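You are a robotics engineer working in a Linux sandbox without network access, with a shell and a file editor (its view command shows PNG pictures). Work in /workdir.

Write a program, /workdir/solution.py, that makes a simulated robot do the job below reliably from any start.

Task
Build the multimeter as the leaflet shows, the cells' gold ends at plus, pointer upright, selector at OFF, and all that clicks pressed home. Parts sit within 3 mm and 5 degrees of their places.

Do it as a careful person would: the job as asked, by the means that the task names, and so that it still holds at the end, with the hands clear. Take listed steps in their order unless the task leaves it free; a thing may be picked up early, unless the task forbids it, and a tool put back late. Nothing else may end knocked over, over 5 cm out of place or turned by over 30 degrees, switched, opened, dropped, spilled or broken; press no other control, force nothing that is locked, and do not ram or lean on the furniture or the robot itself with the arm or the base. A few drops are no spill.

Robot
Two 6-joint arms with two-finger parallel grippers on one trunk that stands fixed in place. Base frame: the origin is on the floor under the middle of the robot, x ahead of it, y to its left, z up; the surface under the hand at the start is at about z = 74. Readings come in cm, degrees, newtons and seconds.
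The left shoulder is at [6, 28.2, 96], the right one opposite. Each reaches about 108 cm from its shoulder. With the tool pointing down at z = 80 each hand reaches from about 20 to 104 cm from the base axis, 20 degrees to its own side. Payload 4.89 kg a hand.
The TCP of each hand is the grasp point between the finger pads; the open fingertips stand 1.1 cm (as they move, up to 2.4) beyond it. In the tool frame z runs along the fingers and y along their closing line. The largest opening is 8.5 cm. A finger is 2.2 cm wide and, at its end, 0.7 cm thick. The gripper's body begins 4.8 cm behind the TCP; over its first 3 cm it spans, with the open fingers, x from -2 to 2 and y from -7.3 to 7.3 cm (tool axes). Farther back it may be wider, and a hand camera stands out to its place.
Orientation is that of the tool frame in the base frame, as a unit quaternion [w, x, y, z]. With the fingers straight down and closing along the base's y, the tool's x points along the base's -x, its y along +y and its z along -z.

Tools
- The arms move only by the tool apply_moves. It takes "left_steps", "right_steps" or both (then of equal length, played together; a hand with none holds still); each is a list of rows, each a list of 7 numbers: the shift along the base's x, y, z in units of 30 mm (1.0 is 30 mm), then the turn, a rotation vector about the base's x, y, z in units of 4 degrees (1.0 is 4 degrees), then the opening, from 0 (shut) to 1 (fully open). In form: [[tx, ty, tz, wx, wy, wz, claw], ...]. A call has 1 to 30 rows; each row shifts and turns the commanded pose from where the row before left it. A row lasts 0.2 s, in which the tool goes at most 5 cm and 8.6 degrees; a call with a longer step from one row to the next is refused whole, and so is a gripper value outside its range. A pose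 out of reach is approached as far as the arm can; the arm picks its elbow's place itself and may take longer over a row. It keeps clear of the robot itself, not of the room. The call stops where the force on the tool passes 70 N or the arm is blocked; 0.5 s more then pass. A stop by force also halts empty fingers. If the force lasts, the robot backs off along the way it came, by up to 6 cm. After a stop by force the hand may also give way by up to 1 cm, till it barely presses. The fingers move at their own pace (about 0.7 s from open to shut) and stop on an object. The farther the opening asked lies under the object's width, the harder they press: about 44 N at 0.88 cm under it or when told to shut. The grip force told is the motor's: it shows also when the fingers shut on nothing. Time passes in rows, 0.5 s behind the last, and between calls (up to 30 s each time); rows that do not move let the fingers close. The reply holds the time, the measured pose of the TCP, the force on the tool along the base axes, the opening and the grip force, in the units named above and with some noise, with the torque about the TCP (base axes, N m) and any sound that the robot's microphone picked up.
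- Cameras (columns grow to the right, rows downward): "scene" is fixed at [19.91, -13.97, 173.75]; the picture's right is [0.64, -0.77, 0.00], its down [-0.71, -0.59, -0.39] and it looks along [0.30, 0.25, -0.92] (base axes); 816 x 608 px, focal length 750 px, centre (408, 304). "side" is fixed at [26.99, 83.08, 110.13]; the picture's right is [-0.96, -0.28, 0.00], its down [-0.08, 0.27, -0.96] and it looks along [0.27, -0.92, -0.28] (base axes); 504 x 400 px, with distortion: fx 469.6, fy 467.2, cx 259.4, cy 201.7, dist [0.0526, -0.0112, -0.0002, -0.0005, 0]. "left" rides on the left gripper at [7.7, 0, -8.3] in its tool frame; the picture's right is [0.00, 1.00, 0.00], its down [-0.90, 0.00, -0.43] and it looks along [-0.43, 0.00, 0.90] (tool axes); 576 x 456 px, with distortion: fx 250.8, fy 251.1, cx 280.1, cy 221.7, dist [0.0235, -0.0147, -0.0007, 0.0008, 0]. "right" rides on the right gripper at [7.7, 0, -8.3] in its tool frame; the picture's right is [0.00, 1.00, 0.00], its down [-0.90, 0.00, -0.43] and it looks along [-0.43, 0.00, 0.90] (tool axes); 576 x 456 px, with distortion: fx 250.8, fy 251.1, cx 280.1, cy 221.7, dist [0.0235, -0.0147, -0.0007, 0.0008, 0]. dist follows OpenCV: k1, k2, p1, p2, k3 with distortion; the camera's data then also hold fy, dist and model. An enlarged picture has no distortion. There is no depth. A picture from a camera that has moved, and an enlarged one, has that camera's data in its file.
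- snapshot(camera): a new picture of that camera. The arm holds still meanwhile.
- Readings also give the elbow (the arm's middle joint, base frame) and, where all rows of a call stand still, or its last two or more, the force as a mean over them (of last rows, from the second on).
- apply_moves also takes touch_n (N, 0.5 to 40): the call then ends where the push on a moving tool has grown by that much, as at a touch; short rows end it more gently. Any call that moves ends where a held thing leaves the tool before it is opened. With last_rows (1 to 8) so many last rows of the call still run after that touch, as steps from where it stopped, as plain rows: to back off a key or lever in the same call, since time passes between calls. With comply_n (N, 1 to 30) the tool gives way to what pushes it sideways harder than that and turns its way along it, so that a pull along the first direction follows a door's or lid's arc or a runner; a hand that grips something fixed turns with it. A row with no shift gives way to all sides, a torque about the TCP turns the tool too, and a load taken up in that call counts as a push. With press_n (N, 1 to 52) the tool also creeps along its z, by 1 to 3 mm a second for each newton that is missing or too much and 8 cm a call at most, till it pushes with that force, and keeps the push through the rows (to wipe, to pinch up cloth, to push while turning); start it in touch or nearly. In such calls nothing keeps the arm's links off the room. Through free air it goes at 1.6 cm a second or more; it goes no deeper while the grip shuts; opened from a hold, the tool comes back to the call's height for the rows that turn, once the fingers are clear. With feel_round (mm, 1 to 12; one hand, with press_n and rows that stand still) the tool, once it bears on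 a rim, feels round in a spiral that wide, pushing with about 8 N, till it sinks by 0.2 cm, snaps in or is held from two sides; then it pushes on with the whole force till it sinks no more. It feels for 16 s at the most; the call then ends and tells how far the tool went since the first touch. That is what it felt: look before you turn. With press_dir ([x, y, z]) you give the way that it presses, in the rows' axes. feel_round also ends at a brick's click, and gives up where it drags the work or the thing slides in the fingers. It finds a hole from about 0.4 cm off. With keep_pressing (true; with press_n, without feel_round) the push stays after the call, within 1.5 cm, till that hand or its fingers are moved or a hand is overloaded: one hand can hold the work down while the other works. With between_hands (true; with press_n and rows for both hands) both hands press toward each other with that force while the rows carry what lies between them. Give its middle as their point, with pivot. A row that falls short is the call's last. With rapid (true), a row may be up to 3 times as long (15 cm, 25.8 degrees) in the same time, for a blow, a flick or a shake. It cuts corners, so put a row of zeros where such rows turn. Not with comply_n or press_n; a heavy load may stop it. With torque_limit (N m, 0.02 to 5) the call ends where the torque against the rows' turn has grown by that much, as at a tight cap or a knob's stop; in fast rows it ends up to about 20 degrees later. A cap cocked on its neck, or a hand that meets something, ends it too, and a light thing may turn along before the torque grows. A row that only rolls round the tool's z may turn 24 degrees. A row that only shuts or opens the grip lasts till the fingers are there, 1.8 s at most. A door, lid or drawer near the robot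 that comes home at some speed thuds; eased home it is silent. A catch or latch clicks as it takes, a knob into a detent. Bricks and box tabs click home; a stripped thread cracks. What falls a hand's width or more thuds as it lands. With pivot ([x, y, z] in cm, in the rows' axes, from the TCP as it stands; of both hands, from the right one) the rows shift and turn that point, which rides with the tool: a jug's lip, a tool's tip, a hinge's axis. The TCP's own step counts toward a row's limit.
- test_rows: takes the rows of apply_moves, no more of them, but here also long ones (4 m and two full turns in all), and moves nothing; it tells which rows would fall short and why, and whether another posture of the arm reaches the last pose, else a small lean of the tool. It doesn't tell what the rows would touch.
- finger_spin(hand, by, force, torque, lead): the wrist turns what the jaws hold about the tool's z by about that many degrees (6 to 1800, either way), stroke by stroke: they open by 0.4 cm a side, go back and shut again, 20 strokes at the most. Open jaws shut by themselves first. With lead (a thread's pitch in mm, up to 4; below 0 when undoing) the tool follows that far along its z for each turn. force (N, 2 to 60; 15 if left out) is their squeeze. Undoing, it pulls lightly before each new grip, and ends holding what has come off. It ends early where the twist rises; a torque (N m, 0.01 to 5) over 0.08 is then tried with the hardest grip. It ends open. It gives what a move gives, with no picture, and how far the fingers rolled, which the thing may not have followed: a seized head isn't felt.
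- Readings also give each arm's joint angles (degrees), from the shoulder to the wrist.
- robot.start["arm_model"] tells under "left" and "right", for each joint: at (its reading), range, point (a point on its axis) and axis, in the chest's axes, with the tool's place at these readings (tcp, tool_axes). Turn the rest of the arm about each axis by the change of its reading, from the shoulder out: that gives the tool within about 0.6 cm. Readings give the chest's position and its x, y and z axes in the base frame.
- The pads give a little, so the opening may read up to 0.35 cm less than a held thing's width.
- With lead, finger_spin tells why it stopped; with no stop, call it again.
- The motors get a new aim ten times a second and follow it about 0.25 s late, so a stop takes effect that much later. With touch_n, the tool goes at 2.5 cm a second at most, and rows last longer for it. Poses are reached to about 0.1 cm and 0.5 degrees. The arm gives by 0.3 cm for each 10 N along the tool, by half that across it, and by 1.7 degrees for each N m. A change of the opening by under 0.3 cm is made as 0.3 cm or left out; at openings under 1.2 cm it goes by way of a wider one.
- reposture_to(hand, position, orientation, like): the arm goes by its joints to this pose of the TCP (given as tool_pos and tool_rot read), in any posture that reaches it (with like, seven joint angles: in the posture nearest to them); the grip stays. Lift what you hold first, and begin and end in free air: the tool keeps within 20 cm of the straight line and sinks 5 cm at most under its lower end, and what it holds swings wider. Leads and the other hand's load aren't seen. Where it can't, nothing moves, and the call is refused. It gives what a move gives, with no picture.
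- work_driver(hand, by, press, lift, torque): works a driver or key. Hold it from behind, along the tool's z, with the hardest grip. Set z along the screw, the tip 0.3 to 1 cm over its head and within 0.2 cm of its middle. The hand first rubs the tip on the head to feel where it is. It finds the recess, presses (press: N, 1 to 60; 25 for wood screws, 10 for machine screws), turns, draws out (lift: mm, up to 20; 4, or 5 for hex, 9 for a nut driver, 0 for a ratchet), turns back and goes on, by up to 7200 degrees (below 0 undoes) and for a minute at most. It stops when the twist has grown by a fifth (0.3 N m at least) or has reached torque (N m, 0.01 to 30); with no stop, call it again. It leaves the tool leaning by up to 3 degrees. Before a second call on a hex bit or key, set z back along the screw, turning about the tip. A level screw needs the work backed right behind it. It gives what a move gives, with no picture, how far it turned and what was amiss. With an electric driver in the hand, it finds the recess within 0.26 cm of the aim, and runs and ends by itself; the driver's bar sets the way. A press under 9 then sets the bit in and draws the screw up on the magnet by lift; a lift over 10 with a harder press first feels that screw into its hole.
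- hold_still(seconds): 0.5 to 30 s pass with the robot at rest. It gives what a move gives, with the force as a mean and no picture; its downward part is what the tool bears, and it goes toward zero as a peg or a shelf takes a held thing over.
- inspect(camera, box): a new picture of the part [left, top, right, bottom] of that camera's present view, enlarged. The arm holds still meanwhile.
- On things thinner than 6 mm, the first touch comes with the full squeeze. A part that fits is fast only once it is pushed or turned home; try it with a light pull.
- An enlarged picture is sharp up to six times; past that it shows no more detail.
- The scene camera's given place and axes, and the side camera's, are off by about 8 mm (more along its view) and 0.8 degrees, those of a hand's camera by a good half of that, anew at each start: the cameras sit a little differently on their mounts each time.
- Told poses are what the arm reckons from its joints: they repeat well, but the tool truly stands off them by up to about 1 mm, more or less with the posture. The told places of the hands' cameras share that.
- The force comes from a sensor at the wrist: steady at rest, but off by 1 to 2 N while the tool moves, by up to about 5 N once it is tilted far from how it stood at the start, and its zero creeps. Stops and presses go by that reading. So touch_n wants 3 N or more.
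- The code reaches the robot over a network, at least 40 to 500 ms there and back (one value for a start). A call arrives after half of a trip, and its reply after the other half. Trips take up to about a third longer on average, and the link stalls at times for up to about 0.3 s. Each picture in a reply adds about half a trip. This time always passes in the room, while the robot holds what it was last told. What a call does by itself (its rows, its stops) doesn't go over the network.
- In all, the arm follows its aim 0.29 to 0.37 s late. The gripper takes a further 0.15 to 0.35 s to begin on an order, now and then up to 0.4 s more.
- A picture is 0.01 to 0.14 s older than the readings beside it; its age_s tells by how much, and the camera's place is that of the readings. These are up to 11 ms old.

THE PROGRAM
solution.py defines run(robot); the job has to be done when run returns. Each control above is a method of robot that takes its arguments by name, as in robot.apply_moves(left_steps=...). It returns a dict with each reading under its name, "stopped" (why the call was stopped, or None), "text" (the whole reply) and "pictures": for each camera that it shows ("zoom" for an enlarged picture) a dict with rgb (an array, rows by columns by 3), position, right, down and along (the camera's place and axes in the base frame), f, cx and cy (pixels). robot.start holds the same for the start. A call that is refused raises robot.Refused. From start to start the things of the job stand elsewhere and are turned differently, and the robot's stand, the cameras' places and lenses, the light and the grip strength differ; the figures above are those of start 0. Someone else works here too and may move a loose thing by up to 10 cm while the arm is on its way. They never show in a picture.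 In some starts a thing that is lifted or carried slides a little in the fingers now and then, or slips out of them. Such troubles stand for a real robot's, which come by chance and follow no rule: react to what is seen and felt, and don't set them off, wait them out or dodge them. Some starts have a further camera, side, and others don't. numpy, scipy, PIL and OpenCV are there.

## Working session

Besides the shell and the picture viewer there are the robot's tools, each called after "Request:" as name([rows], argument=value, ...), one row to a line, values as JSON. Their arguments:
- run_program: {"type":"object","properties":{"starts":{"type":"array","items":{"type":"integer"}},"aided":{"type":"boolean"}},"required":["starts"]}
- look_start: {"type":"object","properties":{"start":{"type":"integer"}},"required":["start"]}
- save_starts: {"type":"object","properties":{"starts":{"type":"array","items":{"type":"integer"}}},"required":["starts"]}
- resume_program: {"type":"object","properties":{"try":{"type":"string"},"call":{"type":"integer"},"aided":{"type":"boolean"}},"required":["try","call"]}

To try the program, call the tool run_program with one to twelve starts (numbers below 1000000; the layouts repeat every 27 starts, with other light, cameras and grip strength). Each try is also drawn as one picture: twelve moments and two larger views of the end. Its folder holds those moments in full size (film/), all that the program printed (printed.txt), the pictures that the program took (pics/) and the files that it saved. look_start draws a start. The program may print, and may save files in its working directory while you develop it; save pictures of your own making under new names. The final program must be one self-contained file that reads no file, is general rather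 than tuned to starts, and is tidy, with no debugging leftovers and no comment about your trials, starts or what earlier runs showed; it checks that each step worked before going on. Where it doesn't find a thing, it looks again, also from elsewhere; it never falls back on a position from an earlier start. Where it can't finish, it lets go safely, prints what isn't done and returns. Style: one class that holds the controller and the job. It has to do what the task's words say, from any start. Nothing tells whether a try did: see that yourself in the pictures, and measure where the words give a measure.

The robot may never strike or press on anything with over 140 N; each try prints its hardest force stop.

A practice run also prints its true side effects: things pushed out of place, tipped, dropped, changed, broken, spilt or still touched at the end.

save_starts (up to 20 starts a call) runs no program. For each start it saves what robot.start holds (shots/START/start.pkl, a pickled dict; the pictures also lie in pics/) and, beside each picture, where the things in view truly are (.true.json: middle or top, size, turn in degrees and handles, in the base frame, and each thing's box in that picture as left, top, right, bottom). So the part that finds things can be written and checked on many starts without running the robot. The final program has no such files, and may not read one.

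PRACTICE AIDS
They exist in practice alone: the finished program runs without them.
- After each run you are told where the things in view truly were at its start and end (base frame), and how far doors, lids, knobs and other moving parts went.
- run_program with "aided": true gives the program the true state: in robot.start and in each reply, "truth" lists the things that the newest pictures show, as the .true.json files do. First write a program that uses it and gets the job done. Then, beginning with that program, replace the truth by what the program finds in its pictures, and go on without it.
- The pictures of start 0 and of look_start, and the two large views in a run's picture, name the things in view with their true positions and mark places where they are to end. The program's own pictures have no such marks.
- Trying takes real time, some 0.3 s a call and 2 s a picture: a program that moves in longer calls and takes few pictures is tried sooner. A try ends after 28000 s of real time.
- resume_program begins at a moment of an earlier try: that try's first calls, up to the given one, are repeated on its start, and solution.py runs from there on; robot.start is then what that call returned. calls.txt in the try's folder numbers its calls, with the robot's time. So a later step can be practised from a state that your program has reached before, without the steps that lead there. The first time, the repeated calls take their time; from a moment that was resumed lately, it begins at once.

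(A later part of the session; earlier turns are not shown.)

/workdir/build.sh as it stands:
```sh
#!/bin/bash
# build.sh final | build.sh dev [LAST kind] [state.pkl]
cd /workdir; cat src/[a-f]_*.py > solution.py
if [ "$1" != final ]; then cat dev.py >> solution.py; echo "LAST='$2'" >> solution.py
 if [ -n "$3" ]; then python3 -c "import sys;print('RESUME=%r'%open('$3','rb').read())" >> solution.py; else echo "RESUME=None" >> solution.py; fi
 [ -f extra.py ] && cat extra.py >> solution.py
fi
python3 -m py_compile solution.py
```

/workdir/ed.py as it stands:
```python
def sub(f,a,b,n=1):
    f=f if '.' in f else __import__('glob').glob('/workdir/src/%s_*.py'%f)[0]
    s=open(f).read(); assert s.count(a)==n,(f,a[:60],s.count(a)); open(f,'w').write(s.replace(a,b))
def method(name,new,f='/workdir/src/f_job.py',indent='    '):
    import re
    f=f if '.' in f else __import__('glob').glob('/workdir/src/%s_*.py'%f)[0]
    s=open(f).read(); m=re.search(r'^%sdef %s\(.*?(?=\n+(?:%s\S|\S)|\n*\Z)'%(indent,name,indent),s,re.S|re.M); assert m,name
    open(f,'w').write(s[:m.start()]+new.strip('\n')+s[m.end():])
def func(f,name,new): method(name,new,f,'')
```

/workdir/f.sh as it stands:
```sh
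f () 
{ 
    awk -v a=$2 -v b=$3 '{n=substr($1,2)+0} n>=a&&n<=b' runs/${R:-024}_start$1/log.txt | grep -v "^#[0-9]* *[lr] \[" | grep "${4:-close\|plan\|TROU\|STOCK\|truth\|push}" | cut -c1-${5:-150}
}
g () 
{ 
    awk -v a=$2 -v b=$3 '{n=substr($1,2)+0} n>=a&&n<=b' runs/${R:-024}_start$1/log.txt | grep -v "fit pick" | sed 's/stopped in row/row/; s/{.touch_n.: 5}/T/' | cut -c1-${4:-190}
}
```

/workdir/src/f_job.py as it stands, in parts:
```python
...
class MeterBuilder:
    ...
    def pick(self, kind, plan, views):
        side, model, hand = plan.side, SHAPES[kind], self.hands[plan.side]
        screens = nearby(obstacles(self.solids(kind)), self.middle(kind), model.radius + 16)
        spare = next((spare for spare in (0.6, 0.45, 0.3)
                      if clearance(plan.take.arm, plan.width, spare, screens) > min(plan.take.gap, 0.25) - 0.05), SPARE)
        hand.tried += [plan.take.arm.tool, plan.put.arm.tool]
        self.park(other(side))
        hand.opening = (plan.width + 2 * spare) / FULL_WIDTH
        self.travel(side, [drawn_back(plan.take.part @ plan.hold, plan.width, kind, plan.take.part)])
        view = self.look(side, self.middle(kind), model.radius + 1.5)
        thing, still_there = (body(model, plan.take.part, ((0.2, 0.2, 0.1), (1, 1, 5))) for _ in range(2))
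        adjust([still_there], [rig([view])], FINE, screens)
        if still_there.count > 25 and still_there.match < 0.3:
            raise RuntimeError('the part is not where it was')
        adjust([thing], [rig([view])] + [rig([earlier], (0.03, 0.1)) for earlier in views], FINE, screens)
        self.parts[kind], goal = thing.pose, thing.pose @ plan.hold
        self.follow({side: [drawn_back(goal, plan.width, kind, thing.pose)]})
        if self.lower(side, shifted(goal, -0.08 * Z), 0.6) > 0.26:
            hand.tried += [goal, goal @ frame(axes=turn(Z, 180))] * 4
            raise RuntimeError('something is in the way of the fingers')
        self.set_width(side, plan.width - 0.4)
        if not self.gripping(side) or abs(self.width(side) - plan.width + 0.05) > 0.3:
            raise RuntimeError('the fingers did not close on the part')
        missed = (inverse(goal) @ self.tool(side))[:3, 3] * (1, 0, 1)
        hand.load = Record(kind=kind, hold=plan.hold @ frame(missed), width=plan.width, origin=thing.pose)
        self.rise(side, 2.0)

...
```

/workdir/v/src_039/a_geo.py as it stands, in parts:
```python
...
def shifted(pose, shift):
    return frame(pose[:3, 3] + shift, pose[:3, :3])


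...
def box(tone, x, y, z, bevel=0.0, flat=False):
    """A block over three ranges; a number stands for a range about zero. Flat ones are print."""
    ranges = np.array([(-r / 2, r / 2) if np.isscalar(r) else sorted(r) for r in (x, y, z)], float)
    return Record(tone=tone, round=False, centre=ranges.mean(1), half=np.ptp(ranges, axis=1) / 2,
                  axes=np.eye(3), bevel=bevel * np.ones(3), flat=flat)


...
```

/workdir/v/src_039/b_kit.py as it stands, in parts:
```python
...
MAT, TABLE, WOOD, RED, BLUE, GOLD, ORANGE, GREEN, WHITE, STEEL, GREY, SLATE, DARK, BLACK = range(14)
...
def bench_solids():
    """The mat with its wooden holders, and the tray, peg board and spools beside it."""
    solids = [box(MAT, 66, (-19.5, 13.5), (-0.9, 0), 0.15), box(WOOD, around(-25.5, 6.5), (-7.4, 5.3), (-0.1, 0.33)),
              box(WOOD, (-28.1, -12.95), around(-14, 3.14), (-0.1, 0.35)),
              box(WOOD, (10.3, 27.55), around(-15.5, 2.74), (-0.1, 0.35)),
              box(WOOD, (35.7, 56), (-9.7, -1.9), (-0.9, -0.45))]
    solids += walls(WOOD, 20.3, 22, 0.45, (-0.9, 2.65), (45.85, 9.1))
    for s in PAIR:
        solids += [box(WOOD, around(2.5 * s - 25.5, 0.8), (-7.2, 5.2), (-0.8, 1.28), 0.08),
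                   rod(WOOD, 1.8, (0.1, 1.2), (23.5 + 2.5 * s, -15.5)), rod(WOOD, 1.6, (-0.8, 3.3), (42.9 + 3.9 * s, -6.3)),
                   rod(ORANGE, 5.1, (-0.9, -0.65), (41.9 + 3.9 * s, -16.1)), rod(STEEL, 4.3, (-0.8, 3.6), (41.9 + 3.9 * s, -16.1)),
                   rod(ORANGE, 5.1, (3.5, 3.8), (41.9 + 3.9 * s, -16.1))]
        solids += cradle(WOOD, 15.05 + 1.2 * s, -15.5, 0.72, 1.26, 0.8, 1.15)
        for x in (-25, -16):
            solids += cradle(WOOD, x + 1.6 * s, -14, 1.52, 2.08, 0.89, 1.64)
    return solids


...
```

View /workdir/v/a.png

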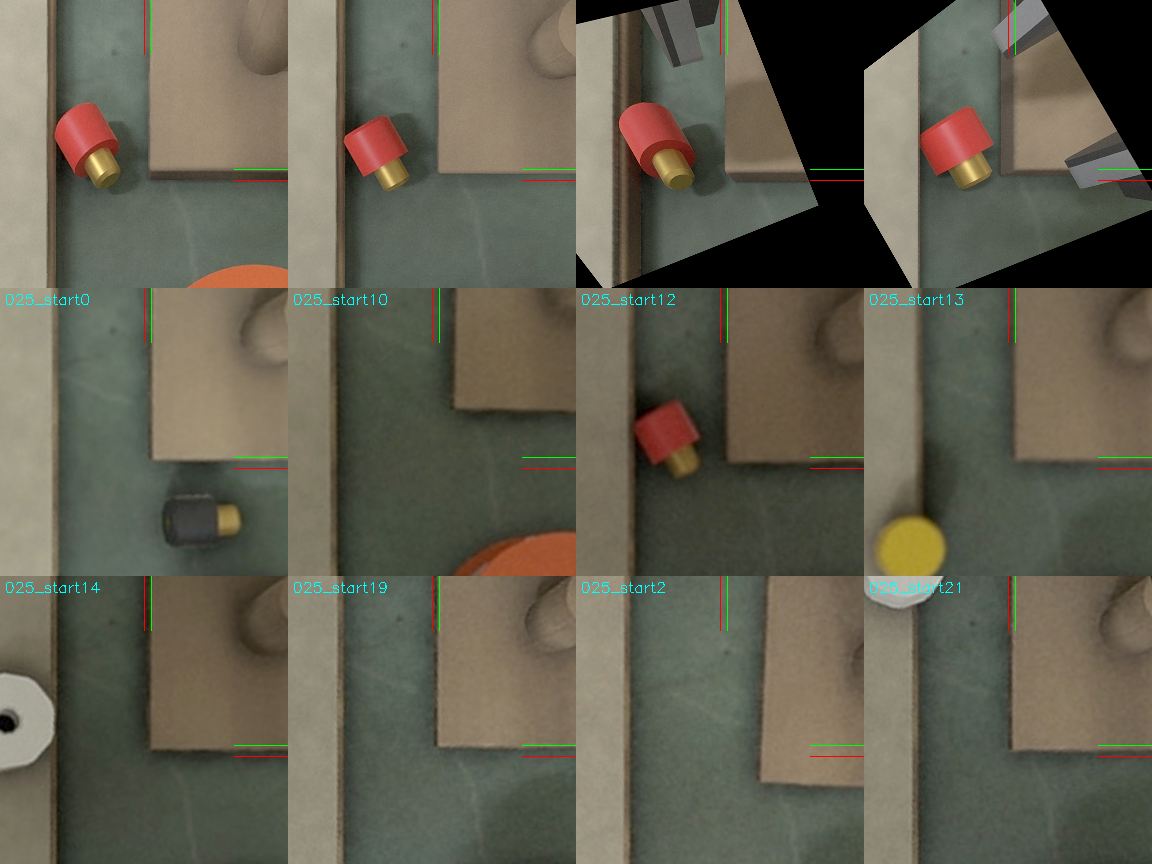

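```bash
cd /workdir && export OMP_NUM_THREADS=1; python3 - <<'E'
from ed import *
sub('b',"box(WOOD, (35.7, 56), (-9.7, -1.9), (-0.9, -0.45))","box(WOOD, (35.7, 56), (-9.8, -1.9), (-0.9, -0.45))")
sub('f',"shifted(goal, -0.08 * Z), 0.6) > 0.26","shifted(goal, -0.08 * Z), 1.0) > 0.26")
E
rm -f extra.py; ./build.sh dev red_jack v/st724.pkl; diff -r src v/src_039
```

```text
diff -r src/b_kit.py v/src_039/b_kit.py
49c49
<               box(WOOD, (35.7, 56), (-9.8, -1.9), (-0.9, -0.45))]
---
>               box(WOOD, (35.7, 56), (-9.7, -1.9), (-0.9, -0.45))]
diff -r src/f_job.py v/src_039/f_job.py
101c101
<         self.clicked, self.presses, self.tight_tries, self.trouble = False, 0, 0, None
---
>         self.clicked, self.presses, self.trouble = False, 0, None
531c531
<         """The best transfer for a part, or None. Where room is short, a tight grip gets a few tries."""
---
>         """The best transfer for a part, or None. Where room is short, a tight grip gets the first tries."""
533c533
<         if roomy and roomy.cost < 4.5 or self.tight_tries >= 4:
---
>         if roomy and roomy.cost < 4.5 or sum(len(hand.tried) for hand in self.hands.values()) > 6:
535,537c535
<         tight = self.transfer(kind, 0.15, 4.5)
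<         self.tight_tries += bool(tight)
<         return tight or roomy
---
>         return self.transfer(kind, 0.15, 4.5) or roomy
571,572c569
<         if self.lower(side, shifted(goal, -0.08 * Z), 1.0) > 0.26:
<             hand.tried += [goal, goal @ frame(axes=turn(Z, 180))] * 4
---
>         if self.lower(side, shifted(goal, -0.08 * Z), 0.6) > 0.26:
756c753
<         self.clicked, self.presses, self.tight_tries = False, 0, 0
---
>         self.clicked, self.presses = False, 0
797c794
<                 if not self.succeeds(functools.partial(self.fit, kind), 14):
---
>                 if not self.succeeds(functools.partial(self.fit, kind), 10):
```

Request:
resume_program(try="039_start8814", call=724, aided=true)

```text
start 8814: the program ran to its end; ended at 1541 s after 105 calls; force stops 0; side effects: none; picture: runs/051_start8814/film.png
truly, at the start (base frame, cm): meter case middle [49.1, -1.0, 76.3], turned -90.0 degrees; block battery middle [48.6, 10.3, 76.2], turned -176.0 degrees; switch rotor middle [29.1, -17.4, 75.2], turned 122.0 degrees; scale plate middle [51.8, 24.5, 76.3], turned -90.0 degrees; round cell middle [30.8, 18.7, 75.6], turned -47.0 degrees; round cell middle [35.1, 15.0, 76.5], turned -90.0 degrees; battery cover middle [58.6, 15.0, 77.0], turned -95.0 degrees; range board middle [44.4, 24.5, 77.8], turned -90.0 degrees; meter fuse middle [34.9, 2.4, 75.2], turned 135.0 degrees; buzzer middle [63.4, -8.7, 74.7], turned 98.0 degrees; zero trimmer middle [43.0, -29.6, 75.6], turned 102.0 degrees; range panel middle [48.1, -16.0, 76.5], turned -93.0 degrees; range selector middle [39.6, -22.8, 75.9], turned 9.0 degrees; zero wheel middle [57.9, -32.1, 75.6], turned 46.0 degrees; red jack middle [39.8,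 -35.0, 74.7], turned -60.0 degrees; black jack middle [37.1, -16.9, 75.6], turned 25.0 degrees
truly, at the end (base frame, cm): meter case middle [49.4, -1.1, 76.3], turned -90.0 degrees; scale plate middle [55.0, -1.0, 77.2], turned -90.0 degrees; battery cover middle [43.8, -1.1, 77.5], turned -90.0 degrees; range board middle [49.4, -1.1, 77.8], turned -90.0 degrees; zero trimmer middle [49.4, -3.8, 77.9], turned 91.0 degrees; range panel middle [49.4, -1.1, 76.9], turned -90.0 degrees; range selector middle [39.6, -22.8, 75.9], turned 9.0 degrees; zero wheel middle [57.9, -32.1, 75.6], turned 46.0 degrees; red jack middle [50.7, -5.6, 78.8], turned -69.0 degrees; black jack middle [37.2, -16.8, 75.6], turned 46.0 degrees; meter pointer middle [54.9, -1.0, 77.8], turned -89.0 degrees; meter window middle [55.0, -1.0, 77.5], turned -90.0 degrees; meter job board middle [46.1, -1.0, 74.4], turned -90.0 degrees; parts rest middle [48.1, 24.5, 75.5], turned -90.0 degrees; parts rest middle [33.6, -21.0, 75.5], turned -90.0 degrees; meter leaflet middle [77.6, -9.5, 87.3], turned -91.0 degrees
```

```bash
cd /workdir; . ./f.sh; R=051; f 8814 700 900 "plan\|TROU\|STOCK\|gripped\|push\|stops" 170; ./build.sh final; cp solution.py v/final_052.py; rm -rf v/src_052; cp -r src v/src_052; awk 'length>135' solution.py | wc -l; grep -n "^class \|open(\|pickle\|print(\|truth" solution.py; python3 -c "
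ls=[12,0,2,8,10,13,15,16,17,22,19,4]
print([27*(420+13*i)+l for i,l in enumerate(ls)])"
```

```text
#730   plan R4.5 right lean 18/5 gap 0.10/0.76 w1.40 tip [-0.12  0.    1.5 ]
#737   TROUBLE red_jack something is in the way of the fingers ['pick']
#746   plan R4.1 right lean 5/20 gap 0.15/0.48 w1.90 tip [-0.04  0.98  0.95]
#753   TROUBLE red_jack something is in the way of the fingers ['pick']
#762   plan R4.4 right lean 20/5 gap 0.05/0.73 w1.40 tip [ 0.22 -0.    1.34]
#768   TROUBLE red_jack something is in the way of the fingers ['pick']
#777   plan R4.3 right lean 34/19 gap 0.11/0.51 w1.90 tip [-0.04  0.98  0.95]
#784   gripped, tip in part [-0.12  1.03  0.95]
#796   plan S1.7 right lean 60/30 gap 0.15/0.21 w1.40 tip [ 0.24 -0.    1.16]
#803   gripped, tip in part [ 0.33 -0.    1.21]
#823   push red_jack tips 16 0.10 -> -0.04 CLICK
0
1334:class MeterBuilder:
2049:            print(f'Not done, because {self.trouble}:', ', '.join(kind for kind in SEATS if kind not in self.seated))
[11352, 11691, 12044, 12401, 12754, 13108, 13461, 13813, 14165, 14521, 14869, 15205]
```

Request:
run_program(starts=[11352,11691,12044,12401,12754,13108,13461,13813,14165,14521,14869,15205])

```text
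start 11352: the program ran to its end; ended at 1986 s after 949 calls; force stops 0; side effects: none; picture: runs/052_start11352/film.png
truly, at the start (base frame, cm): meter case middle [49.1, -1.0, 76.3], turned -90.0 degrees; block battery middle [48.6, 10.3, 76.2], turned -176.0 degrees; switch rotor middle [29.1, -17.4, 75.2], turned 122.0 degrees; scale plate middle [51.8, 24.5, 76.3], turned -90.0 degrees; round cell middle [30.8, 18.7, 75.6], turned -47.0 degrees; round cell middle [35.1, 15.0, 76.5], turned -90.0 degrees; battery cover middle [58.6, 15.0, 77.0], turned -95.0 degrees; range board middle [44.4, 24.5, 77.8], turned -90.0 degrees; meter fuse middle [34.9, 2.4, 75.2], turned 135.0 degrees; buzzer middle [63.4, -8.7, 74.7], turned 98.0 degrees; zero trimmer middle [43.0, -29.6, 75.6], turned 102.0 degrees; range panel middle [48.1, -16.0, 76.5], turned -93.0 degrees; range selector middle [39.6, -22.8, 75.9], turned 9.0 degrees; zero wheel middle [57.9, -32.1, 75.6], turned 46.0 degrees; red jack middle [39.8, -35.0, 74.7], turned -60.0 degrees; black jack middle [37.1, -16.9, 75.6], turned 25.0 degrees
truly, at the end (base frame, cm): meter case middle [49.3, -1.1, 76.3], turned -90.0 degrees; block battery middle [44.8, -1.1, 76.6], turned 90.0 degrees; switch rotor middle [49.3, -0.8, 77.0], turned -159.0 degrees; scale plate middle [54.8, -1.1, 77.2], turned -90.0 degrees; round cell middle [42.4, 1.6, 76.4], turned -90.0 degrees; round cell middle [42.4, -3.8, 76.4], turned -90.0 degrees; battery cover middle [43.7, -1.1, 77.5], turned -90.0 degrees; range board middle [49.3, -1.1, 77.8], turned -90.0 degrees; meter fuse middle [50.4, 2.4, 77.1], turned 90.0 degrees; buzzer middle [48.2, 2.0, 77.1], turned 69.0 degrees; zero trimmer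 middle [49.3, -3.8, 77.9], turned 91.0 degrees; range panel middle [49.3, -1.1, 76.9], turned -90.0 degrees; range selector middle [49.3, -0.8, 79.6], turned -89.0 degrees; zero wheel middle [49.3, -3.8, 79.2], turned 136.0 degrees; red jack middle [50.6, -5.7, 78.8], turned -154.0 degrees; black jack middle [48.0, -5.7, 78.8], turned -166.0 degrees

start 11691: the program ran to its end; ended at 1551 s after 898 calls; force stops 0; side effects: none; picture: runs/052_start11691/film.png
truly, at the start (base frame, cm): meter case middle [59.1, 4.0, 76.3], turned -90.0 degrees; block battery middle [50.9, 17.9, 76.2], turned -133.0 degrees; switch rotor middle [53.3, -15.5, 75.5], turned 114.0 degrees; scale plate middle [61.8, 29.5, 76.3], turned -90.0 degrees; round cell middle [45.1, 29.0, 76.5], turned -90.0 degrees; round cell middle [41.0, 22.5, 75.6], turned -67.0 degrees; battery cover middle [68.6, 20.0, 77.0], turned -95.0 degrees; range board middle [54.4, 29.5, 77.8], turned -90.0 degrees; meter fuse middle [42.4, -22.9, 75.6], turned 98.0 degrees; buzzer middle [64.1, -29.9, 74.7], turned 0.0 degrees; zero trimmer middle [39.8, -18.1, 75.6], turned -169.0 degrees; range panel middle [41.6, 5.2, 76.5], turned 167.0 degrees; range selector middle [48.5, -9.3, 75.9], turned -89.0 degrees; zero wheel middle [54.3, -5.2, 75.6], turned 36.0 degrees; red jack middle [48.7, -13.1, 75.6], turned -5.0 degrees; black jack middle [47.6, -32.9, 74.7], turned -178.0 degrees
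truly, at the end (base frame, cm): meter case middle [59.5, 4.1, 76.3], turned -90.0 degrees; block battery middle [55.0, 4.0, 76.6], turned -90.0 degrees; switch rotor middle [59.5, 4.3, 77.0], turned -178.0 degrees; scale plate middle [65.0, 4.1, 77.2], turned -90.0 degrees; round cell middle [52.7, 1.3, 76.4], turned -90.0 degrees; round cell middle [52.6, 6.7, 76.4], turned -89.0 degrees; battery cover middle [53.9, 4.0, 77.5], turned -90.0 degrees; range board middle [59.5, 4.1, 77.8], turned -90.0 degrees; meter fuse middle [60.7, 7.6, 77.1], turned -90.0 degrees; buzzer middle [58.5, 7.2, 77.1], turned 125.0 degrees; zero trimmer middle [59.5, 1.4, 77.9], turned 0.0 degrees; range panel middle [59.5, 4.1, 76.9], turned -90.0 degrees; range selector middle [59.5, 4.4, 79.6], turned -89.0 degrees; zero wheel middle [59.5, 1.4, 79.2], turned 52.0 degrees; red jack middle [60.8, -0.5, 78.8], turned -143.0 degrees; black jack middle [58.2, -0.5, 78.8], turned 54.0 degrees

start 12044: the program ran to its end; ended at 1864 s after 863 calls; force stops 0; side effects: none; picture: runs/052_start12044/film.png
truly, at the start (base frame, cm): meter case middle [58.5, 0.4, 76.3], turned -88.0 degrees; block battery middle [55.5, 16.5, 76.2], turned 112.0 degrees; switch rotor middle [71.4, -5.3, 75.5], turned -173.0 degrees; scale plate middle [60.1, 26.0, 76.3], turned -88.0 degrees; round cell middle [40.0, 18.9, 75.6], turned -70.0 degrees; round cell middle [42.7, 11.0, 75.8], turned -95.0 degrees; battery cover middle [66.6, 14.4, 77.0], turned -8.0 degrees; range board middle [52.7, 25.7, 77.8], turned -88.0 degrees; meter fuse middle [45.3, -8.0, 75.2], turned 53.0 degrees; buzzer middle [61.0, -9.0, 75.6], turned 1.0 degrees; zero trimmer middle [44.9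, 0.3, 75.6], turned -175.0 degrees; range panel middle [55.2, -15.3, 76.5], turned 180.0 degrees; range selector middle [52.1, -25.5, 75.9], turned 127.0 degrees; zero wheel middle [39.0, -27.2, 74.7], turned 45.0 degrees; red jack middle [57.1, -30.7, 75.6], turned 42.0 degrees; black jack middle [70.4, -26.8, 75.6], turned -132.0 degrees
truly, at the end (base frame, cm): meter case middle [58.9, 0.4, 76.3], turned -87.0 degrees; block battery middle [54.3, 0.1, 76.7], turned 93.0 degrees; switch rotor middle [58.8, 0.6, 77.0], turned 96.0 degrees; scale plate middle [64.5, 0.6, 77.2], turned -88.0 degrees; round cell middle [51.9, 2.7, 76.4], turned -87.0 degrees; round cell middle [52.2, -2.7, 76.4], turned -87.0 degrees; battery cover middle [53.3, 0.1, 77.5], turned -87.0 degrees; range board middle [58.9, 0.4, 77.8], turned -87.0 degrees; meter fuse middle [59.9, 3.8, 77.1], turned -87.0 degrees; buzzer middle [57.8, 3.4, 77.1], turned 6.0 degrees; zero trimmer middle [59.0, -2.3, 77.9], turned 4.0 degrees; range panel middle [58.9, 0.4, 76.9], turned -87.0 degrees; range selector middle [58.9, 0.7, 79.6], turned -87.0 degrees; zero wheel middle [59.0, -2.3, 79.2], turned -42.0 degrees; red jack middle [60.4, -4.2, 78.8], turned 148.0 degrees; black jack middle [57.8, -4.3, 78.8], turned 172.0 degrees

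start 12401: the program ran to its end; ended at 1777 s after 978 calls; force stops 0; side effects: none; picture: runs/052_start12401/film.png
truly, at the start (base frame, cm): meter case middle [44.1, 4.0, 76.3], turned -90.0 degrees; block battery middle [56.2, 18.2, 76.2], turned -167.0 degrees; switch rotor middle [46.3, -29.3, 75.2], turned -69.0 degrees; scale plate middle [46.8, 29.5, 76.3], turned -90.0 degrees; round cell middle [25.2, 22.4, 75.6], turned -71.0 degrees; round cell middle [28.7, 14.2, 75.6], turned -36.0 degrees; battery cover middle [54.6, 29.6, 77.0], turned -101.0 degrees; range board middle [39.4, 29.5, 77.8], turned -90.0 degrees; meter fuse middle [48.8, -24.2, 75.2], turned -3.0 degrees; buzzer middle [40.8, -20.4, 75.6], turned 145.0 degrees; zero trimmer middle [30.0, -30.9, 75.6], turned -72.0 degrees; range panel middle [43.1, -11.0, 76.5], turned -93.0 degrees; range selector middle [34.6, -16.4, 75.9], turned -79.0 degrees; zero wheel middle [23.3, -6.4, 74.7], turned 154.0 degrees; red jack middle [34.4, -21.5, 75.6], turned 11.0 degrees; black jack middle [31.6, -21.1, 75.6], turned 30.0 degrees
truly, at the end (base frame, cm): meter case middle [44.4, 4.0, 76.3], turned -90.0 degrees; block battery middle [39.9, 3.9, 76.6], turned 91.0 degrees; switch rotor middle [44.5, 4.2, 77.0], turned 90.0 degrees; scale plate middle [50.0, 3.9, 77.2], turned -90.0 degrees; round cell middle [37.6, 6.6, 76.4], turned -90.0 degrees; round cell middle [37.6, 1.2, 76.4], turned -89.0 degrees; battery cover middle [38.8, 3.9, 77.5], turned 90.0 degrees; range board middle [44.4, 4.0, 77.8], turned -90.0 degrees; meter fuse middle [45.6, 7.5, 77.1], turned -90.0 degrees; buzzer middle [43.4, 7.0, 77.1], turned 146.0 degrees; zero trimmer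 middle [44.4, 1.3, 77.9], turned 90.0 degrees; range panel middle [44.4, 4.0, 76.9], turned -90.0 degrees; range selector middle [44.4, 4.3, 79.6], turned -89.0 degrees; zero wheel middle [44.4, 1.3, 79.2], turned 65.0 degrees; red jack middle [45.7, -0.6, 78.8], turned -124.0 degrees; black jack middle [43.1, -0.7, 78.8], turned 175.0 degrees

start 12754: the program ran to its end; ended at 1726 s after 1032 calls; force stops 0; side effects: none; picture: runs/052_start12754/film.png
truly, at the start (base frame, cm): meter case middle [47.1, -0.1, 76.3], turned -89.0 degrees; block battery middle [46.4, 11.6, 76.2], turned 13.0 degrees; switch rotor middle [57.3, -24.8, 75.5], turned 48.0 degrees; scale plate middle [49.2, 25.4, 76.3], turned -89.0 degrees; round cell middle [28.5, 18.6, 75.6], turned -52.0 degrees; round cell middle [28.2, 12.6, 75.6], turned -42.0 degrees; battery cover middle [56.2, 16.1, 77.0], turned -94.0 degrees; range board middle [41.8, 25.3, 77.8], turned -89.0 degrees; meter fuse middle [39.4, -21.2, 75.2], turned 137.0 degrees; buzzer middle [47.9, -26.6, 75.6], turned 14.0 degrees; zero trimmer middle [34.5, 0.6, 75.6], turned -30.0 degrees; range panel middle [41.6, -11.6, 76.5], turned -11.0 degrees; range selector middle [46.6, -32.0, 75.9], turned 78.0 degrees; zero wheel middle [32.2, -5.9, 75.6], turned -59.0 degrees; red jack middle [53.5, -34.5, 74.7], turned -2.0 degrees; black jack middle [29.2, -2.2, 75.6], turned -177.0 degrees
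truly, at the end (base frame, cm): meter case middle [47.4, -0.2, 76.3], turned -88.0 degrees; block battery middle [42.9, -0.3, 76.6], turned -88.0 degrees; scale plate middle [53.1, 0.0, 77.2], turned -88.0 degrees; round cell middle [40.7, -3.1, 76.4], turned -89.0 degrees; round cell middle [40.5, 2.3, 76.4], turned -88.0 degrees; battery cover middle [41.8, -0.3, 77.5], turned -88.0 degrees; range board middle [47.4, -0.2, 77.8], turned -88.0 degrees; meter fuse middle [48.5, 3.3, 77.1], turned -88.0 degrees; buzzer middle [46.3, 2.9, 77.1], turned -15.0 degrees; zero trimmer middle [47.5, -2.9, 77.9], turned 91.0 degrees; range panel middle [47.4, -0.2, 76.9], turned -88.0 degrees; range selector middle [47.4, 0.1, 79.6], turned -88.0 degrees; zero wheel middle [47.5, -2.9, 79.2], turned -117.0 degrees; red jack middle [48.9, -4.7, 78.8], turned 20.0 degrees; black jack middle [46.3, -4.8, 78.8], turned -107.0 degrees; meter movement middle [52.0, -0.1, 76.7], turned -88.0 degrees

start 13108: the program ran to its end; ended at 1828 s after 964 calls; force stops 0; side effects: none; picture: runs/052_start13108/film.png
truly, at the start (base frame, cm): meter case middle [59.1, -1.0, 76.3], turned -90.0 degrees; block battery middle [57.7, 8.3, 76.2], turned 10.0 degrees; switch rotor middle [67.2, -26.8, 75.5], turned 141.0 degrees; scale plate middle [61.8, 24.5, 76.3], turned -90.0 degrees; round cell middle [41.4, 23.9, 75.6], turned 54.0 degrees; round cell middle [40.9, 10.0, 75.6], turned -43.0 degrees; battery cover middle [69.4, 24.4, 77.0], turned -94.0 degrees; range board middle [54.4, 24.5, 77.8], turned -90.0 degrees; meter fuse middle [50.4, -9.7, 75.2], turned -38.0 degrees; buzzer middle [64.1, -35.3, 74.7], turned -1.0 degrees; zero trimmer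 middle [40.6, -30.8, 75.6], turned -162.0 degrees; range panel middle [58.1, -16.0, 76.5], turned -93.0 degrees; range selector middle [73.0, -29.9, 75.8], turned -81.0 degrees; zero wheel middle [46.8, -33.5, 75.6], turned -146.0 degrees; red jack middle [44.0, -10.9, 75.6], turned 33.0 degrees; black jack middle [36.2, -22.0, 74.7], turned -100.0 degrees
truly, at the end (base frame, cm): meter case middle [59.4, -1.0, 76.3], turned -89.0 degrees; block battery middle [54.9, -1.1, 76.7], turned 91.0 degrees; scale plate middle [65.0, -0.9, 77.2], turned -89.0 degrees; round cell middle [52.6, -3.8, 76.4], turned -90.0 degrees; round cell middle [52.6, 1.6, 76.4], turned -89.0 degrees; battery cover middle [53.8, -1.1, 77.5], turned 91.0 degrees; range board middle [59.4, -1.0, 77.8], turned -89.0 degrees; meter fuse middle [60.6, 2.5, 77.1], turned -89.0 degrees; buzzer middle [58.4, 2.0, 77.1], turned 50.0 degrees; zero trimmer middle [59.5, -3.7, 77.9], turned 180.0 degrees; range panel middle [59.4, -1.0, 76.9], turned -89.0 degrees; range selector middle [59.4, -0.7, 79.6], turned -89.0 degrees; zero wheel middle [59.5, -3.7, 79.2], turned -61.0 degrees; red jack middle [60.8, -5.6, 78.8], turned -108.0 degrees; black jack middle [58.2, -5.7, 78.8], turned -74.0 degrees; meter movement middle [64.0, -1.0, 76.7], turned -89.0 degrees

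start 13461: the program ran to its end; ended at 1597 s after 913 calls; force stops 0; side effects: none; picture: runs/052_start13461/film.png
truly, at the start (base frame, cm): meter case middle [52.5, -4.9, 76.3], turned -89.0 degrees; block battery middle [40.3, 3.7, 76.2], turned 99.0 degrees; switch rotor middle [38.2, -9.9, 75.5], turned -51.0 degrees; scale plate middle [54.7, 20.7, 76.3], turned -89.0 degrees; round cell middle [34.5, 21.2, 75.6], turned -54.0 degrees; round cell middle [34.6, 2.7, 75.6], turned -179.0 degrees; battery cover middle [61.7, 11.3, 77.0], turned -94.0 degrees; range board middle [47.3, 20.5, 77.8], turned -89.0 degrees; meter fuse middle [51.8, -33.1, 75.2], turned -160.0 degrees; buzzer middle [32.4, -21.6, 74.7], turned -86.0 degrees; zero trimmer middle [65.7, -10.3, 75.6], turned 26.0 degrees; range panel middle [51.8, -19.9, 76.5], turned -92.0 degrees; range selector middle [45.7, -28.9, 75.9], turned -96.0 degrees; zero wheel middle [61.9, -31.2, 75.6], turned 105.0 degrees; red jack middle [56.4, -36.8, 75.6], turned 148.0 degrees; black jack middle [65.2, -31.6, 75.6], turned -93.0 degrees
truly, at the end (base frame, cm): meter case middle [52.7, -4.9, 76.3], turned -89.0 degrees; block battery middle [48.3, -5.0, 76.6], turned 91.0 degrees; switch rotor middle [52.8, -4.6, 77.0], turned 26.0 degrees; scale plate middle [58.3, -4.7, 77.2], turned -89.0 degrees; round cell middle [46.0, -7.8, 76.4], turned -88.0 degrees; round cell middle [45.8, -2.4, 76.4], turned -88.0 degrees; battery cover middle [47.2, -5.0, 77.5], turned -89.0 degrees; range board middle [52.7, -4.9, 77.8], turned -89.0 degrees; buzzer middle [51.7, -1.8, 77.1], turned -177.0 degrees; zero trimmer middle [52.8, -7.6, 77.9], turned -178.0 degrees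; range panel middle [52.7, -4.9, 76.9], turned -89.0 degrees; range selector middle [52.7, -4.6, 79.6], turned -89.0 degrees; zero wheel middle [52.8, -7.6, 79.2], turned -163.0 degrees; red jack middle [54.2, -9.5, 78.8], turned 164.0 degrees; black jack middle [51.6, -9.5, 78.8], turned 172.0 degrees; meter movement middle [57.3, -4.8, 76.7], turned -89.0 degrees

start 13813: the program ran to its end; ended at 1794 s after 936 calls; force stops 0; side effects: none; picture: runs/052_start13813/film.png
truly, at the start (base frame, cm): meter case middle [48.1, -0.5, 76.3], turned -91.0 degrees; block battery middle [46.7, 15.2, 76.2], turned 72.0 degrees; switch rotor middle [33.2, -4.4, 75.5], turned -75.0 degrees; scale plate middle [51.4, 25.0, 76.3], turned -91.0 degrees; round cell middle [33.5, 27.5, 76.0], turned 1.0 degrees; round cell middle [31.9, 15.6, 75.6], turned -84.0 degrees; battery cover middle [58.0, 15.3, 77.0], turned -96.0 degrees; range board middle [44.0, 25.1, 77.8], turned -91.0 degrees; meter fuse middle [30.6, 6.9, 75.2], turned 166.0 degrees; buzzer middle [33.6, -10.1, 75.6], turned 90.0 degrees; zero trimmer middle [50.7, -30.9, 75.6], turned -21.0 degrees; range panel middle [46.8, -15.5, 76.5], turned -95.0 degrees; range selector middle [56.3, -27.3, 75.9], turned -127.0 degrees; zero wheel middle [39.1, -25.6, 75.6], turned 42.0 degrees; red jack middle [28.3, -28.7, 75.6], turned 150.0 degrees; black jack middle [41.5, -31.8, 75.6], turned 94.0 degrees
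truly, at the end (base frame, cm): meter case middle [48.6, -0.4, 76.3], turned -91.0 degrees; block battery middle [44.1, -0.3, 76.6], turned 90.0 degrees; switch rotor middle [48.6, -0.1, 77.0], turned -166.0 degrees; scale plate middle [54.2, -0.4, 77.2], turned -91.0 degrees; round cell middle [41.7, -3.0, 76.4], turned -91.0 degrees; round cell middle [41.8, 2.4, 76.4], turned -91.0 degrees; battery cover middle [43.0, -0.3, 77.5], turned -91.0 degrees; range board middle [48.6, -0.4, 77.8], turned -91.0 degrees; meter fuse middle [49.8, 3.1, 77.1], turned -91.0 degrees; buzzer middle [47.6, 2.8, 77.1], turned 89.0 degrees; zero trimmer middle [48.5, -3.1, 77.9], turned 179.0 degrees; range panel middle [48.6, -0.4, 76.9], turned -91.0 degrees; range selector middle [48.6, -0.1, 79.6], turned -91.0 degrees; zero wheel middle [48.5, -3.1, 79.2], turned 132.0 degrees; red jack middle [49.8, -5.0, 78.8], turned -162.0 degrees; black jack middle [47.2, -4.9, 78.8], turned 169.0 degrees

start 14165: the program ran to its end; ended at 1697 s after 1013 calls; force stops 0; side effects: none; picture: runs/052_start14165/film.png
truly, at the start (base frame, cm): meter case middle [49.3, -4.4, 76.3], turned -89.0 degrees; block battery middle [43.4, 12.8, 76.2], turned -12.0 degrees; switch rotor middle [29.6, -13.5, 75.2], turned 14.0 degrees; scale plate middle [51.7, 21.1, 76.3], turned -89.0 degrees; round cell middle [25.9, 15.3, 74.7], turned -98.0 degrees; round cell middle [32.1, 7.1, 75.6], turned 122.0 degrees; battery cover middle [58.6, 11.7, 77.0], turned -94.0 degrees; range board middle [44.3, 21.0, 77.8], turned -89.0 degrees; meter fuse middle [37.0, -32.2, 75.2], turned 118.0 degrees; buzzer middle [41.9, -27.5, 75.6], turned -137.0 degrees; zero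 trimmer middle [42.3, -14.3, 75.6], turned 16.0 degrees; range panel middle [48.5, -19.4, 76.5], turned -93.0 degrees; range selector middle [48.0, -35.0, 75.9], turned 87.0 degrees; zero wheel middle [57.8, -32.7, 75.6], turned -130.0 degrees; red jack middle [45.9, -39.6, 74.7], turned 124.0 degrees; black jack middle [62.9, -29.6, 75.6], turned -103.0 degrees
truly, at the end (base frame, cm): meter case middle [49.7, -4.4, 76.3], turned -89.0 degrees; block battery middle [45.2, -4.5, 76.6], turned 91.0 degrees; switch rotor middle [49.6, -4.1, 77.0], turned 119.0 degrees; scale plate middle [55.3, -4.3, 77.2], turned -89.0 degrees; round cell middle [42.8, -1.9, 76.4], turned -89.0 degrees; round cell middle [42.9, -7.3, 76.4], turned -89.0 degrees; battery cover middle [44.1, -4.5, 77.5], turned -89.0 degrees; range board middle [49.7, -4.4, 77.8], turned -89.0 degrees; meter fuse middle [50.8, -0.9, 77.1], turned 91.0 degrees; buzzer middle [48.6, -1.4, 77.1], turned -136.0 degrees; zero trimmer middle [49.7, -7.1, 77.9], turned -89.0 degrees; range panel middle [49.7, -4.4, 76.9], turned -89.0 degrees; range selector middle [49.7, -4.1, 79.6], turned -90.0 degrees; zero wheel middle [49.7, -7.1, 79.2], turned -39.0 degrees; red jack middle [51.0, -9.0, 78.8], turned 60.0 degrees; black jack middle [48.4, -9.1, 78.8], turned -113.0 degrees

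start 14521: the program ran to its end; ended at 1536 s after 880 calls; force stops 0; side effects: none; picture: runs/052_start14521/film.png
truly, at the start (base frame, cm): meter case middle [43.7, -1.0, 76.3], turned -89.0 degrees; block battery middle [37.9, 14.6, 76.2], turned -65.0 degrees; switch rotor middle [26.0, -0.9, 75.5], turned -158.0 degrees; scale plate middle [46.2, 24.5, 76.3], turned -89.0 degrees; round cell middle [24.8, 29.1, 75.6], turned -154.0 degrees; round cell middle [25.0, 22.1, 75.6], turned -63.0 degrees; battery cover middle [54.2, 28.0, 77.0], turned -100.0 degrees; range board middle [38.8, 24.4, 77.8], turned -89.0 degrees; meter fuse middle [55.0, -31.6, 75.2], turned 158.0 degrees; buzzer middle [37.2, -23.6, 75.6], turned -164.0 degrees; zero trimmer middle [56.1, -7.5, 75.6], turned 0.0 degrees; range panel middle [42.8, -16.0, 76.5], turned -93.0 degrees; range selector middle [36.9, -29.5, 75.9], turned 127.0 degrees; zero wheel middle [47.8, -32.2, 75.6], turned -145.0 degrees; red jack middle [25.4, -22.9, 75.6], turned 21.0 degrees; black jack middle [43.8, -31.1, 75.6], turned -11.0 degrees
truly, at the end (base frame, cm): meter case middle [44.1, -1.0, 76.3], turned -89.0 degrees; block battery middle [39.5, -1.0, 76.7], turned -89.0 degrees; switch rotor middle [44.1, -0.7, 77.0], turned 113.0 degrees; scale plate middle [49.7, -0.9, 77.2], turned -89.0 degrees; round cell middle [37.2, 1.6, 76.4], turned -89.0 degrees; round cell middle [37.3, -3.8, 76.4], turned -89.0 degrees; battery cover middle [38.5, -1.1, 77.5], turned 91.0 degrees; range board middle [44.1, -1.0, 77.8], turned -89.0 degrees; meter fuse middle [45.3, 2.5, 77.1], turned 91.0 degrees; buzzer middle [43.1, 2.1, 77.1], turned -163.0 degrees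; zero trimmer middle [44.2, -3.7, 77.9], turned 91.0 degrees; range panel middle [44.1, -1.0, 76.9], turned -89.0 degrees; range selector middle [44.1, -0.7, 79.6], turned -89.0 degrees; zero wheel middle [44.2, -3.7, 79.2], turned -54.0 degrees; red jack middle [45.5, -5.6, 78.8], turned 140.0 degrees; black jack middle [42.9, -5.6, 78.8], turned 143.0 degrees

start 14869: the program ran to its end; ended at 1621 s after 902 calls; force stops 0; side effects: none; picture: runs/052_start14869/film.png
truly, at the start (base frame, cm): meter case middle [54.1, 4.0, 76.3], turned -90.0 degrees; block battery middle [45.9, 19.4, 76.2], turned -84.0 degrees; switch rotor middle [34.0, -19.5, 75.1], turned 103.0 degrees; scale plate middle [56.8, 29.5, 76.3], turned -90.0 degrees; round cell middle [37.4, 28.8, 75.9], turned 176.0 degrees; round cell middle [35.5, 20.2, 75.6], turned -66.0 degrees; battery cover middle [63.6, 20.0, 77.0], turned -95.0 degrees; range board middle [49.4, 29.5, 77.8], turned -90.0 degrees; meter fuse middle [31.1, 19.1, 74.3], turned 38.0 degrees; buzzer middle [38.5, -2.2, 75.6], turned -134.0 degrees; zero trimmer middle [39.3, 6.6, 75.6], turned -20.0 degrees; range panel middle [53.1, -11.0, 76.5], turned -93.0 degrees; range selector middle [63.3, -25.5, 75.9], turned 76.0 degrees; zero wheel middle [31.8, -6.9, 74.7], turned -160.0 degrees; red jack middle [37.9, 9.9, 75.6], turned 87.0 degrees; black jack middle [36.7, 2.6, 75.6], turned 8.0 degrees
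truly, at the end (base frame, cm): meter case middle [54.5, 3.9, 76.3], turned -90.0 degrees; block battery middle [50.0, 3.9, 76.7], turned -90.0 degrees; switch rotor middle [54.5, 4.1, 77.0], turned 179.0 degrees; scale plate middle [60.1, 3.9, 77.2], turned -90.0 degrees; round cell middle [47.6, 1.1, 76.4], turned -89.0 degrees; round cell middle [47.6, 6.5, 76.4], turned -90.0 degrees; battery cover middle [48.9, 3.8, 77.5], turned -90.0 degrees; range board middle [54.5, 3.9, 77.8], turned -90.0 degrees; meter fuse middle [55.6, 7.3, 77.1], turned 90.0 degrees; buzzer middle [53.4, 7.0, 77.1], turned -133.0 degrees; zero trimmer middle [54.5, 1.2, 77.9], turned 90.0 degrees; range panel middle [54.5, 3.9, 76.9], turned -90.0 degrees; range selector middle [54.5, 4.2, 79.6], turned -90.0 degrees; zero wheel middle [54.5, 1.2, 79.2], turned -38.0 degrees; red jack middle [55.8, -0.7, 78.8], turned 138.0 degrees; black jack middle [53.2, -0.7, 78.8], turned -160.0 degrees

start 15205: the program ran to its end; ended at 1624 s after 877 calls; force stops 0; side effects: none; picture: runs/052_start15205/film.png
truly, at the start (base frame, cm): meter case middle [49.1, -1.0, 76.3], turned -90.0 degrees; block battery middle [45.1, 12.1, 76.2], turned 87.0 degrees; switch rotor middle [56.8, -26.9, 75.5], turned -10.0 degrees; scale plate middle [51.8, 24.5, 76.3], turned -90.0 degrees; round cell middle [30.3, 17.7, 75.6], turned 157.0 degrees; round cell middle [31.4, 15.4, 75.8], turned -2.0 degrees; battery cover middle [58.6, 15.0, 77.0], turned -95.0 degrees; range board middle [44.4, 24.5, 77.8], turned -90.0 degrees; meter fuse middle [31.0, 2.6, 75.2], turned 96.0 degrees; buzzer middle [45.2, -25.4, 75.6], turned 69.0 degrees; zero trimmer middle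 [27.9, -29.4, 74.7], turned 136.0 degrees; range panel middle [48.1, -16.0, 76.5], turned -93.0 degrees; range selector middle [51.8, -26.8, 75.9], turned -156.0 degrees; zero wheel middle [31.0, -5.3, 75.6], turned 129.0 degrees; red jack middle [34.6, -30.8, 75.6], turned -159.0 degrees; black jack middle [61.3, -31.3, 75.6], turned 179.0 degrees
truly, at the end (base frame, cm): meter case middle [49.5, -1.0, 76.3], turned -90.0 degrees; block battery middle [45.0, -1.0, 76.6], turned 90.0 degrees; switch rotor middle [49.4, -0.7, 77.0], turned 63.0 degrees; scale plate middle [55.1, -1.0, 77.2], turned -90.0 degrees; round cell middle [42.6, 1.6, 76.4], turned -90.0 degrees; round cell middle [42.6, -3.8, 76.4], turned -90.0 degrees; battery cover middle [43.9, -1.0, 77.5], turned -90.0 degrees; range board middle [49.5, -1.0, 77.8], turned -90.0 degrees; meter fuse middle [50.7, 2.4, 77.1], turned 90.0 degrees; buzzer middle [48.5, 2.1, 77.1], turned 40.0 degrees; zero trimmer middle [49.5, -3.7, 77.9], turned -88.0 degrees; range panel middle [49.5, -1.0, 76.9], turned -90.0 degrees; range selector middle [49.5, -0.7, 79.6], turned -90.0 degrees; zero wheel middle [49.5, -3.7, 79.2], turned -141.0 degrees; red jack middle [50.8, -5.6, 78.8], turned -161.0 degrees; black jack middle [48.2, -5.6, 78.8], turned -149.0 degrees
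```

```bash
cd /workdir && export OMP_NUM_THREADS=1 && cmp solution.py v/final_052.py && cmp solution.py runs/052_start15205/solution.py && echo same; wc -c runs/052_*/printed.txt | tail -1; python3 endv.py 052; cp v/a.png v/b.png; python3 - <<'E'
# per try: the sequence of steps read off the calls. C close look, P pick look, S two-hand sight, V survey
import glob,re
for d in sorted(glob.glob('runs/052_start*'),key=lambda d:int(d.split('start')[1])):
    L=[l.split() for l in open(d+'/calls.txt')]; s=''.join({'inspect':'i','test_rows':'?'}.get(l[3],'a') for l in L)
    out=[]; ev=[]
    for m in re.finditer(r'(?:a+ii){4}(?=\?)|\?a+i\?a+i(?!i)|ii|i',s[35:]):
        g=m.group(); n=m.start()+36
        ev.append(('V' if g.count('ii')==4 else 'S' if g=='ii' else 'P' if g=='i' else 'C',n,m.end()+35))
    for (k,n,e),(k2,n2,_) in zip(ev,ev[1:]):
        if k=='P' and k2!='S':
            t=[float(L[j][1]) for j in range(e-1,n2-1)]
            out.append('%d:'%e+' '.join('?' if s[e+j]=='?' else '%.1f'%(b-a) for j,(a,b) in enumerate(zip(t,t[1:]))))
    print(d.split('start')[1],'picks',sum(k=='P' for k,_,_ in ev)); [print('    ',o) for o in out]
E
```

```text
same
0 total
11352 picks 24
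     130:1.5 3.9 1.7 1.8 ? 4.7 2.5 ? 5.9
     148:1.4 3.7 1.6 1.9 ? 7.1 1.8 3.0 1.6 2.0 2.2
     292:1.5 3.6 1.8 1.9 ? 6.6 3.3 1.7 1.6 2.5
     508:1.5 3.6 1.6 1.8 ? 5.9 2.9 1.7 2.6
     526:1.4 3.9 1.5 1.7 1.8 ? 5.1 3.0 1.7 2.1
     725:1.5 3.8 1.7 1.8 ? 3.9 2.8 1.9 1.8 2.1
11691 picks 23
     179:1.0 3.4 1.5 1.6 ? 2.2 2.2 ? 4.4
     271:1.0 3.4 2.0 1.6 ? 4.7 2.6 1.2 2.1
     332:1.0 3.4 1.3 1.6 ? 3.6 2.7 1.4 1.9
     350:1.0 3.4 2.0 1.6 ? 4.7 2.8 1.1 1.8
     368:1.0 3.6 1.3 1.6 ? 4.4 2.5 1.9 1.7
12044 picks 21
     129:1.6 3.8 2.4 1.9 ? 7.1 1.9 3.2 1.7 2.5
     148:2.7 ? 5.1
     305:1.6 3.7 1.7 1.8 ? 5.1 2.9 1.7 2.5
12401 picks 25
     92:1.1 3.6 1.4 1.6 ? 3.2 2.2 ? 5.2
     158:1.1 3.6 1.4 1.6 ? 4.5 2.2 ? 4.2
     254:1.1 4.6 1.4 1.6 ? 2.2 2.2 ? 6.1
     322:1.2 2.5 1.5 2.2 ? 4.0
     337:1.2 2.7 1.6 2.2 ? 5.6
     352:1.1 2.3 1.2 2.2 ? 4.0
     830:1.1 3.8 1.4 1.6 ? 4.0 2.8 1.6 1.8 2.0
12754 picks 27
     128:1.0 3.5 1.3 1.5 ? 6.7 4.5 2.4 1.3 1.9
     192:1.0 3.2 1.5 1.5 ? 2.8 2.1 ? 4.7
     222:1.0 3.5 1.5 1.5 ? 6.1 2.7 1.7 1.6
     313:1.0 3.3 1.3 1.5 ? 4.7 2.6 1.7 2.1
     630:1.0 3.5 1.5 1.5 ? 1.6 2.0 ? 5.4
     784:1.0 3.5 1.3 1.5 ? 3.7 2.6 1.3 1.7
     811:0.9 3.5 1.5 1.5 1.5 ? 1.6 2.1 ? 4.5
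     974:1.0 3.5 1.5 1.5 ? 1.1 2.1 ? 2.7
13108 picks 23
     135:1.2 3.6 1.4 1.6 ? 6.4 2.9 1.6 2.2 ? 5.4
     198:1.2 3.8 1.4 1.6 ? 4.0 1.8 ?
     278:1.2 3.4 1.4 1.6 ? 4.8 2.8 1.8 2.2
     410:1.1 3.6 1.4 1.6 ? 4.6 2.8 1.8 1.9
     428:1.1 3.4 2.2 1.7 ? 4.4 2.8 1.4 1.8
     446:1.1 3.6 2.1 1.6 ? 3.8 2.8 1.5 1.8
13461 picks 23
     137:1.1 3.5 1.5 1.5 ? 5.7 2.7 1.9 2.2
     278:1.0 3.3 1.4 1.5 ? 5.3 2.8 1.3 2.1 ? 6.0
     346:1.0 3.8 1.9 1.5 ? 5.9 2.7 1.3 1.5 5.6 ? 6.5
     699:1.0 3.7 1.3 1.6 ? 5.1 2.7 1.3 1.3 2.0
     772:1.0 3.7 1.4 1.5 ? 2.7 2.8 1.7 1.9
13813 picks 23
     134:1.3 4.0 1.6 1.7 ? 6.0 2.8 1.5 2.3
     281:1.3 3.5 1.6 1.7 ? 5.4 2.7 2.0 2.3
     533:1.3 3.6 1.5 1.8 ? 5.8 2.7 1.5 2.5
     551:1.3 3.6 2.1 1.8 ? 4.9 2.9 1.3 2.0
     614:1.4 3.7 2.3 1.7 2.4 ? 6.2
14165 picks 24
     134:0.9 3.5 1.2 1.5 ? 4.8 2.7 1.2 2.1
     275:0.9 3.3 1.2 1.5 ? 4.7 2.6 1.3 2.1
     383:1.0 3.0 1.4 2.1 ? 3.5
     398:0.9 2.8 1.5 2.1 ? 6.7 1.2
     448:1.0 2.6 1.5 2.0 ? 4.9
     822:0.9 3.6 1.3 1.2 1.5 ? 3.1 2.5 1.7 1.7 1.6
14521 picks 22
     250:1.0 3.5 1.3 1.5 ? 5.7 2.9 1.3 1.5 1.6
     269:1.0 3.3 1.9 1.5 ? 4.7 2.8 1.3 1.5 2.1
     483:1.0 4.3 1.1 1.3 1.5 ? 3.9 3.0 1.3 1.5 1.3
     686:1.0 3.6 1.5 1.5 1.4 ? 6.7 1.1 3.0 1.3 2.2 1.7
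14869 picks 22
     137:1.1 3.6 1.3 1.6 ? 5.2 2.6 1.9 2.0
     279:1.1 3.4 1.4 1.5 ? 4.6 2.8 1.8 2.2
     769:1.1 3.6 1.6 1.6 ? 4.4 2.8 1.6 1.8
     787:1.1 3.5 2.5 1.5 ? 4.8 3.2 1.2 1.4 1.8
15205 picks 23
     44:1.2 3.8 1.6 1.6 ? 3.6 2.8 1.4 2.0
     149:1.2 3.6 1.6 1.7 ? 6.4 2.9 1.8 1.4 2.0
     291:1.2 3.6 1.6 1.7 ? 3.6 3.0 1.8 1.6 1.8
     310:1.1 3.4 1.5 1.6 ? 4.2 3.1 1.3 1.4 2.2
     733:1.1 3.8 1.5 1.6 ? 5.2 3.0 1.7 1.5 2.0
```

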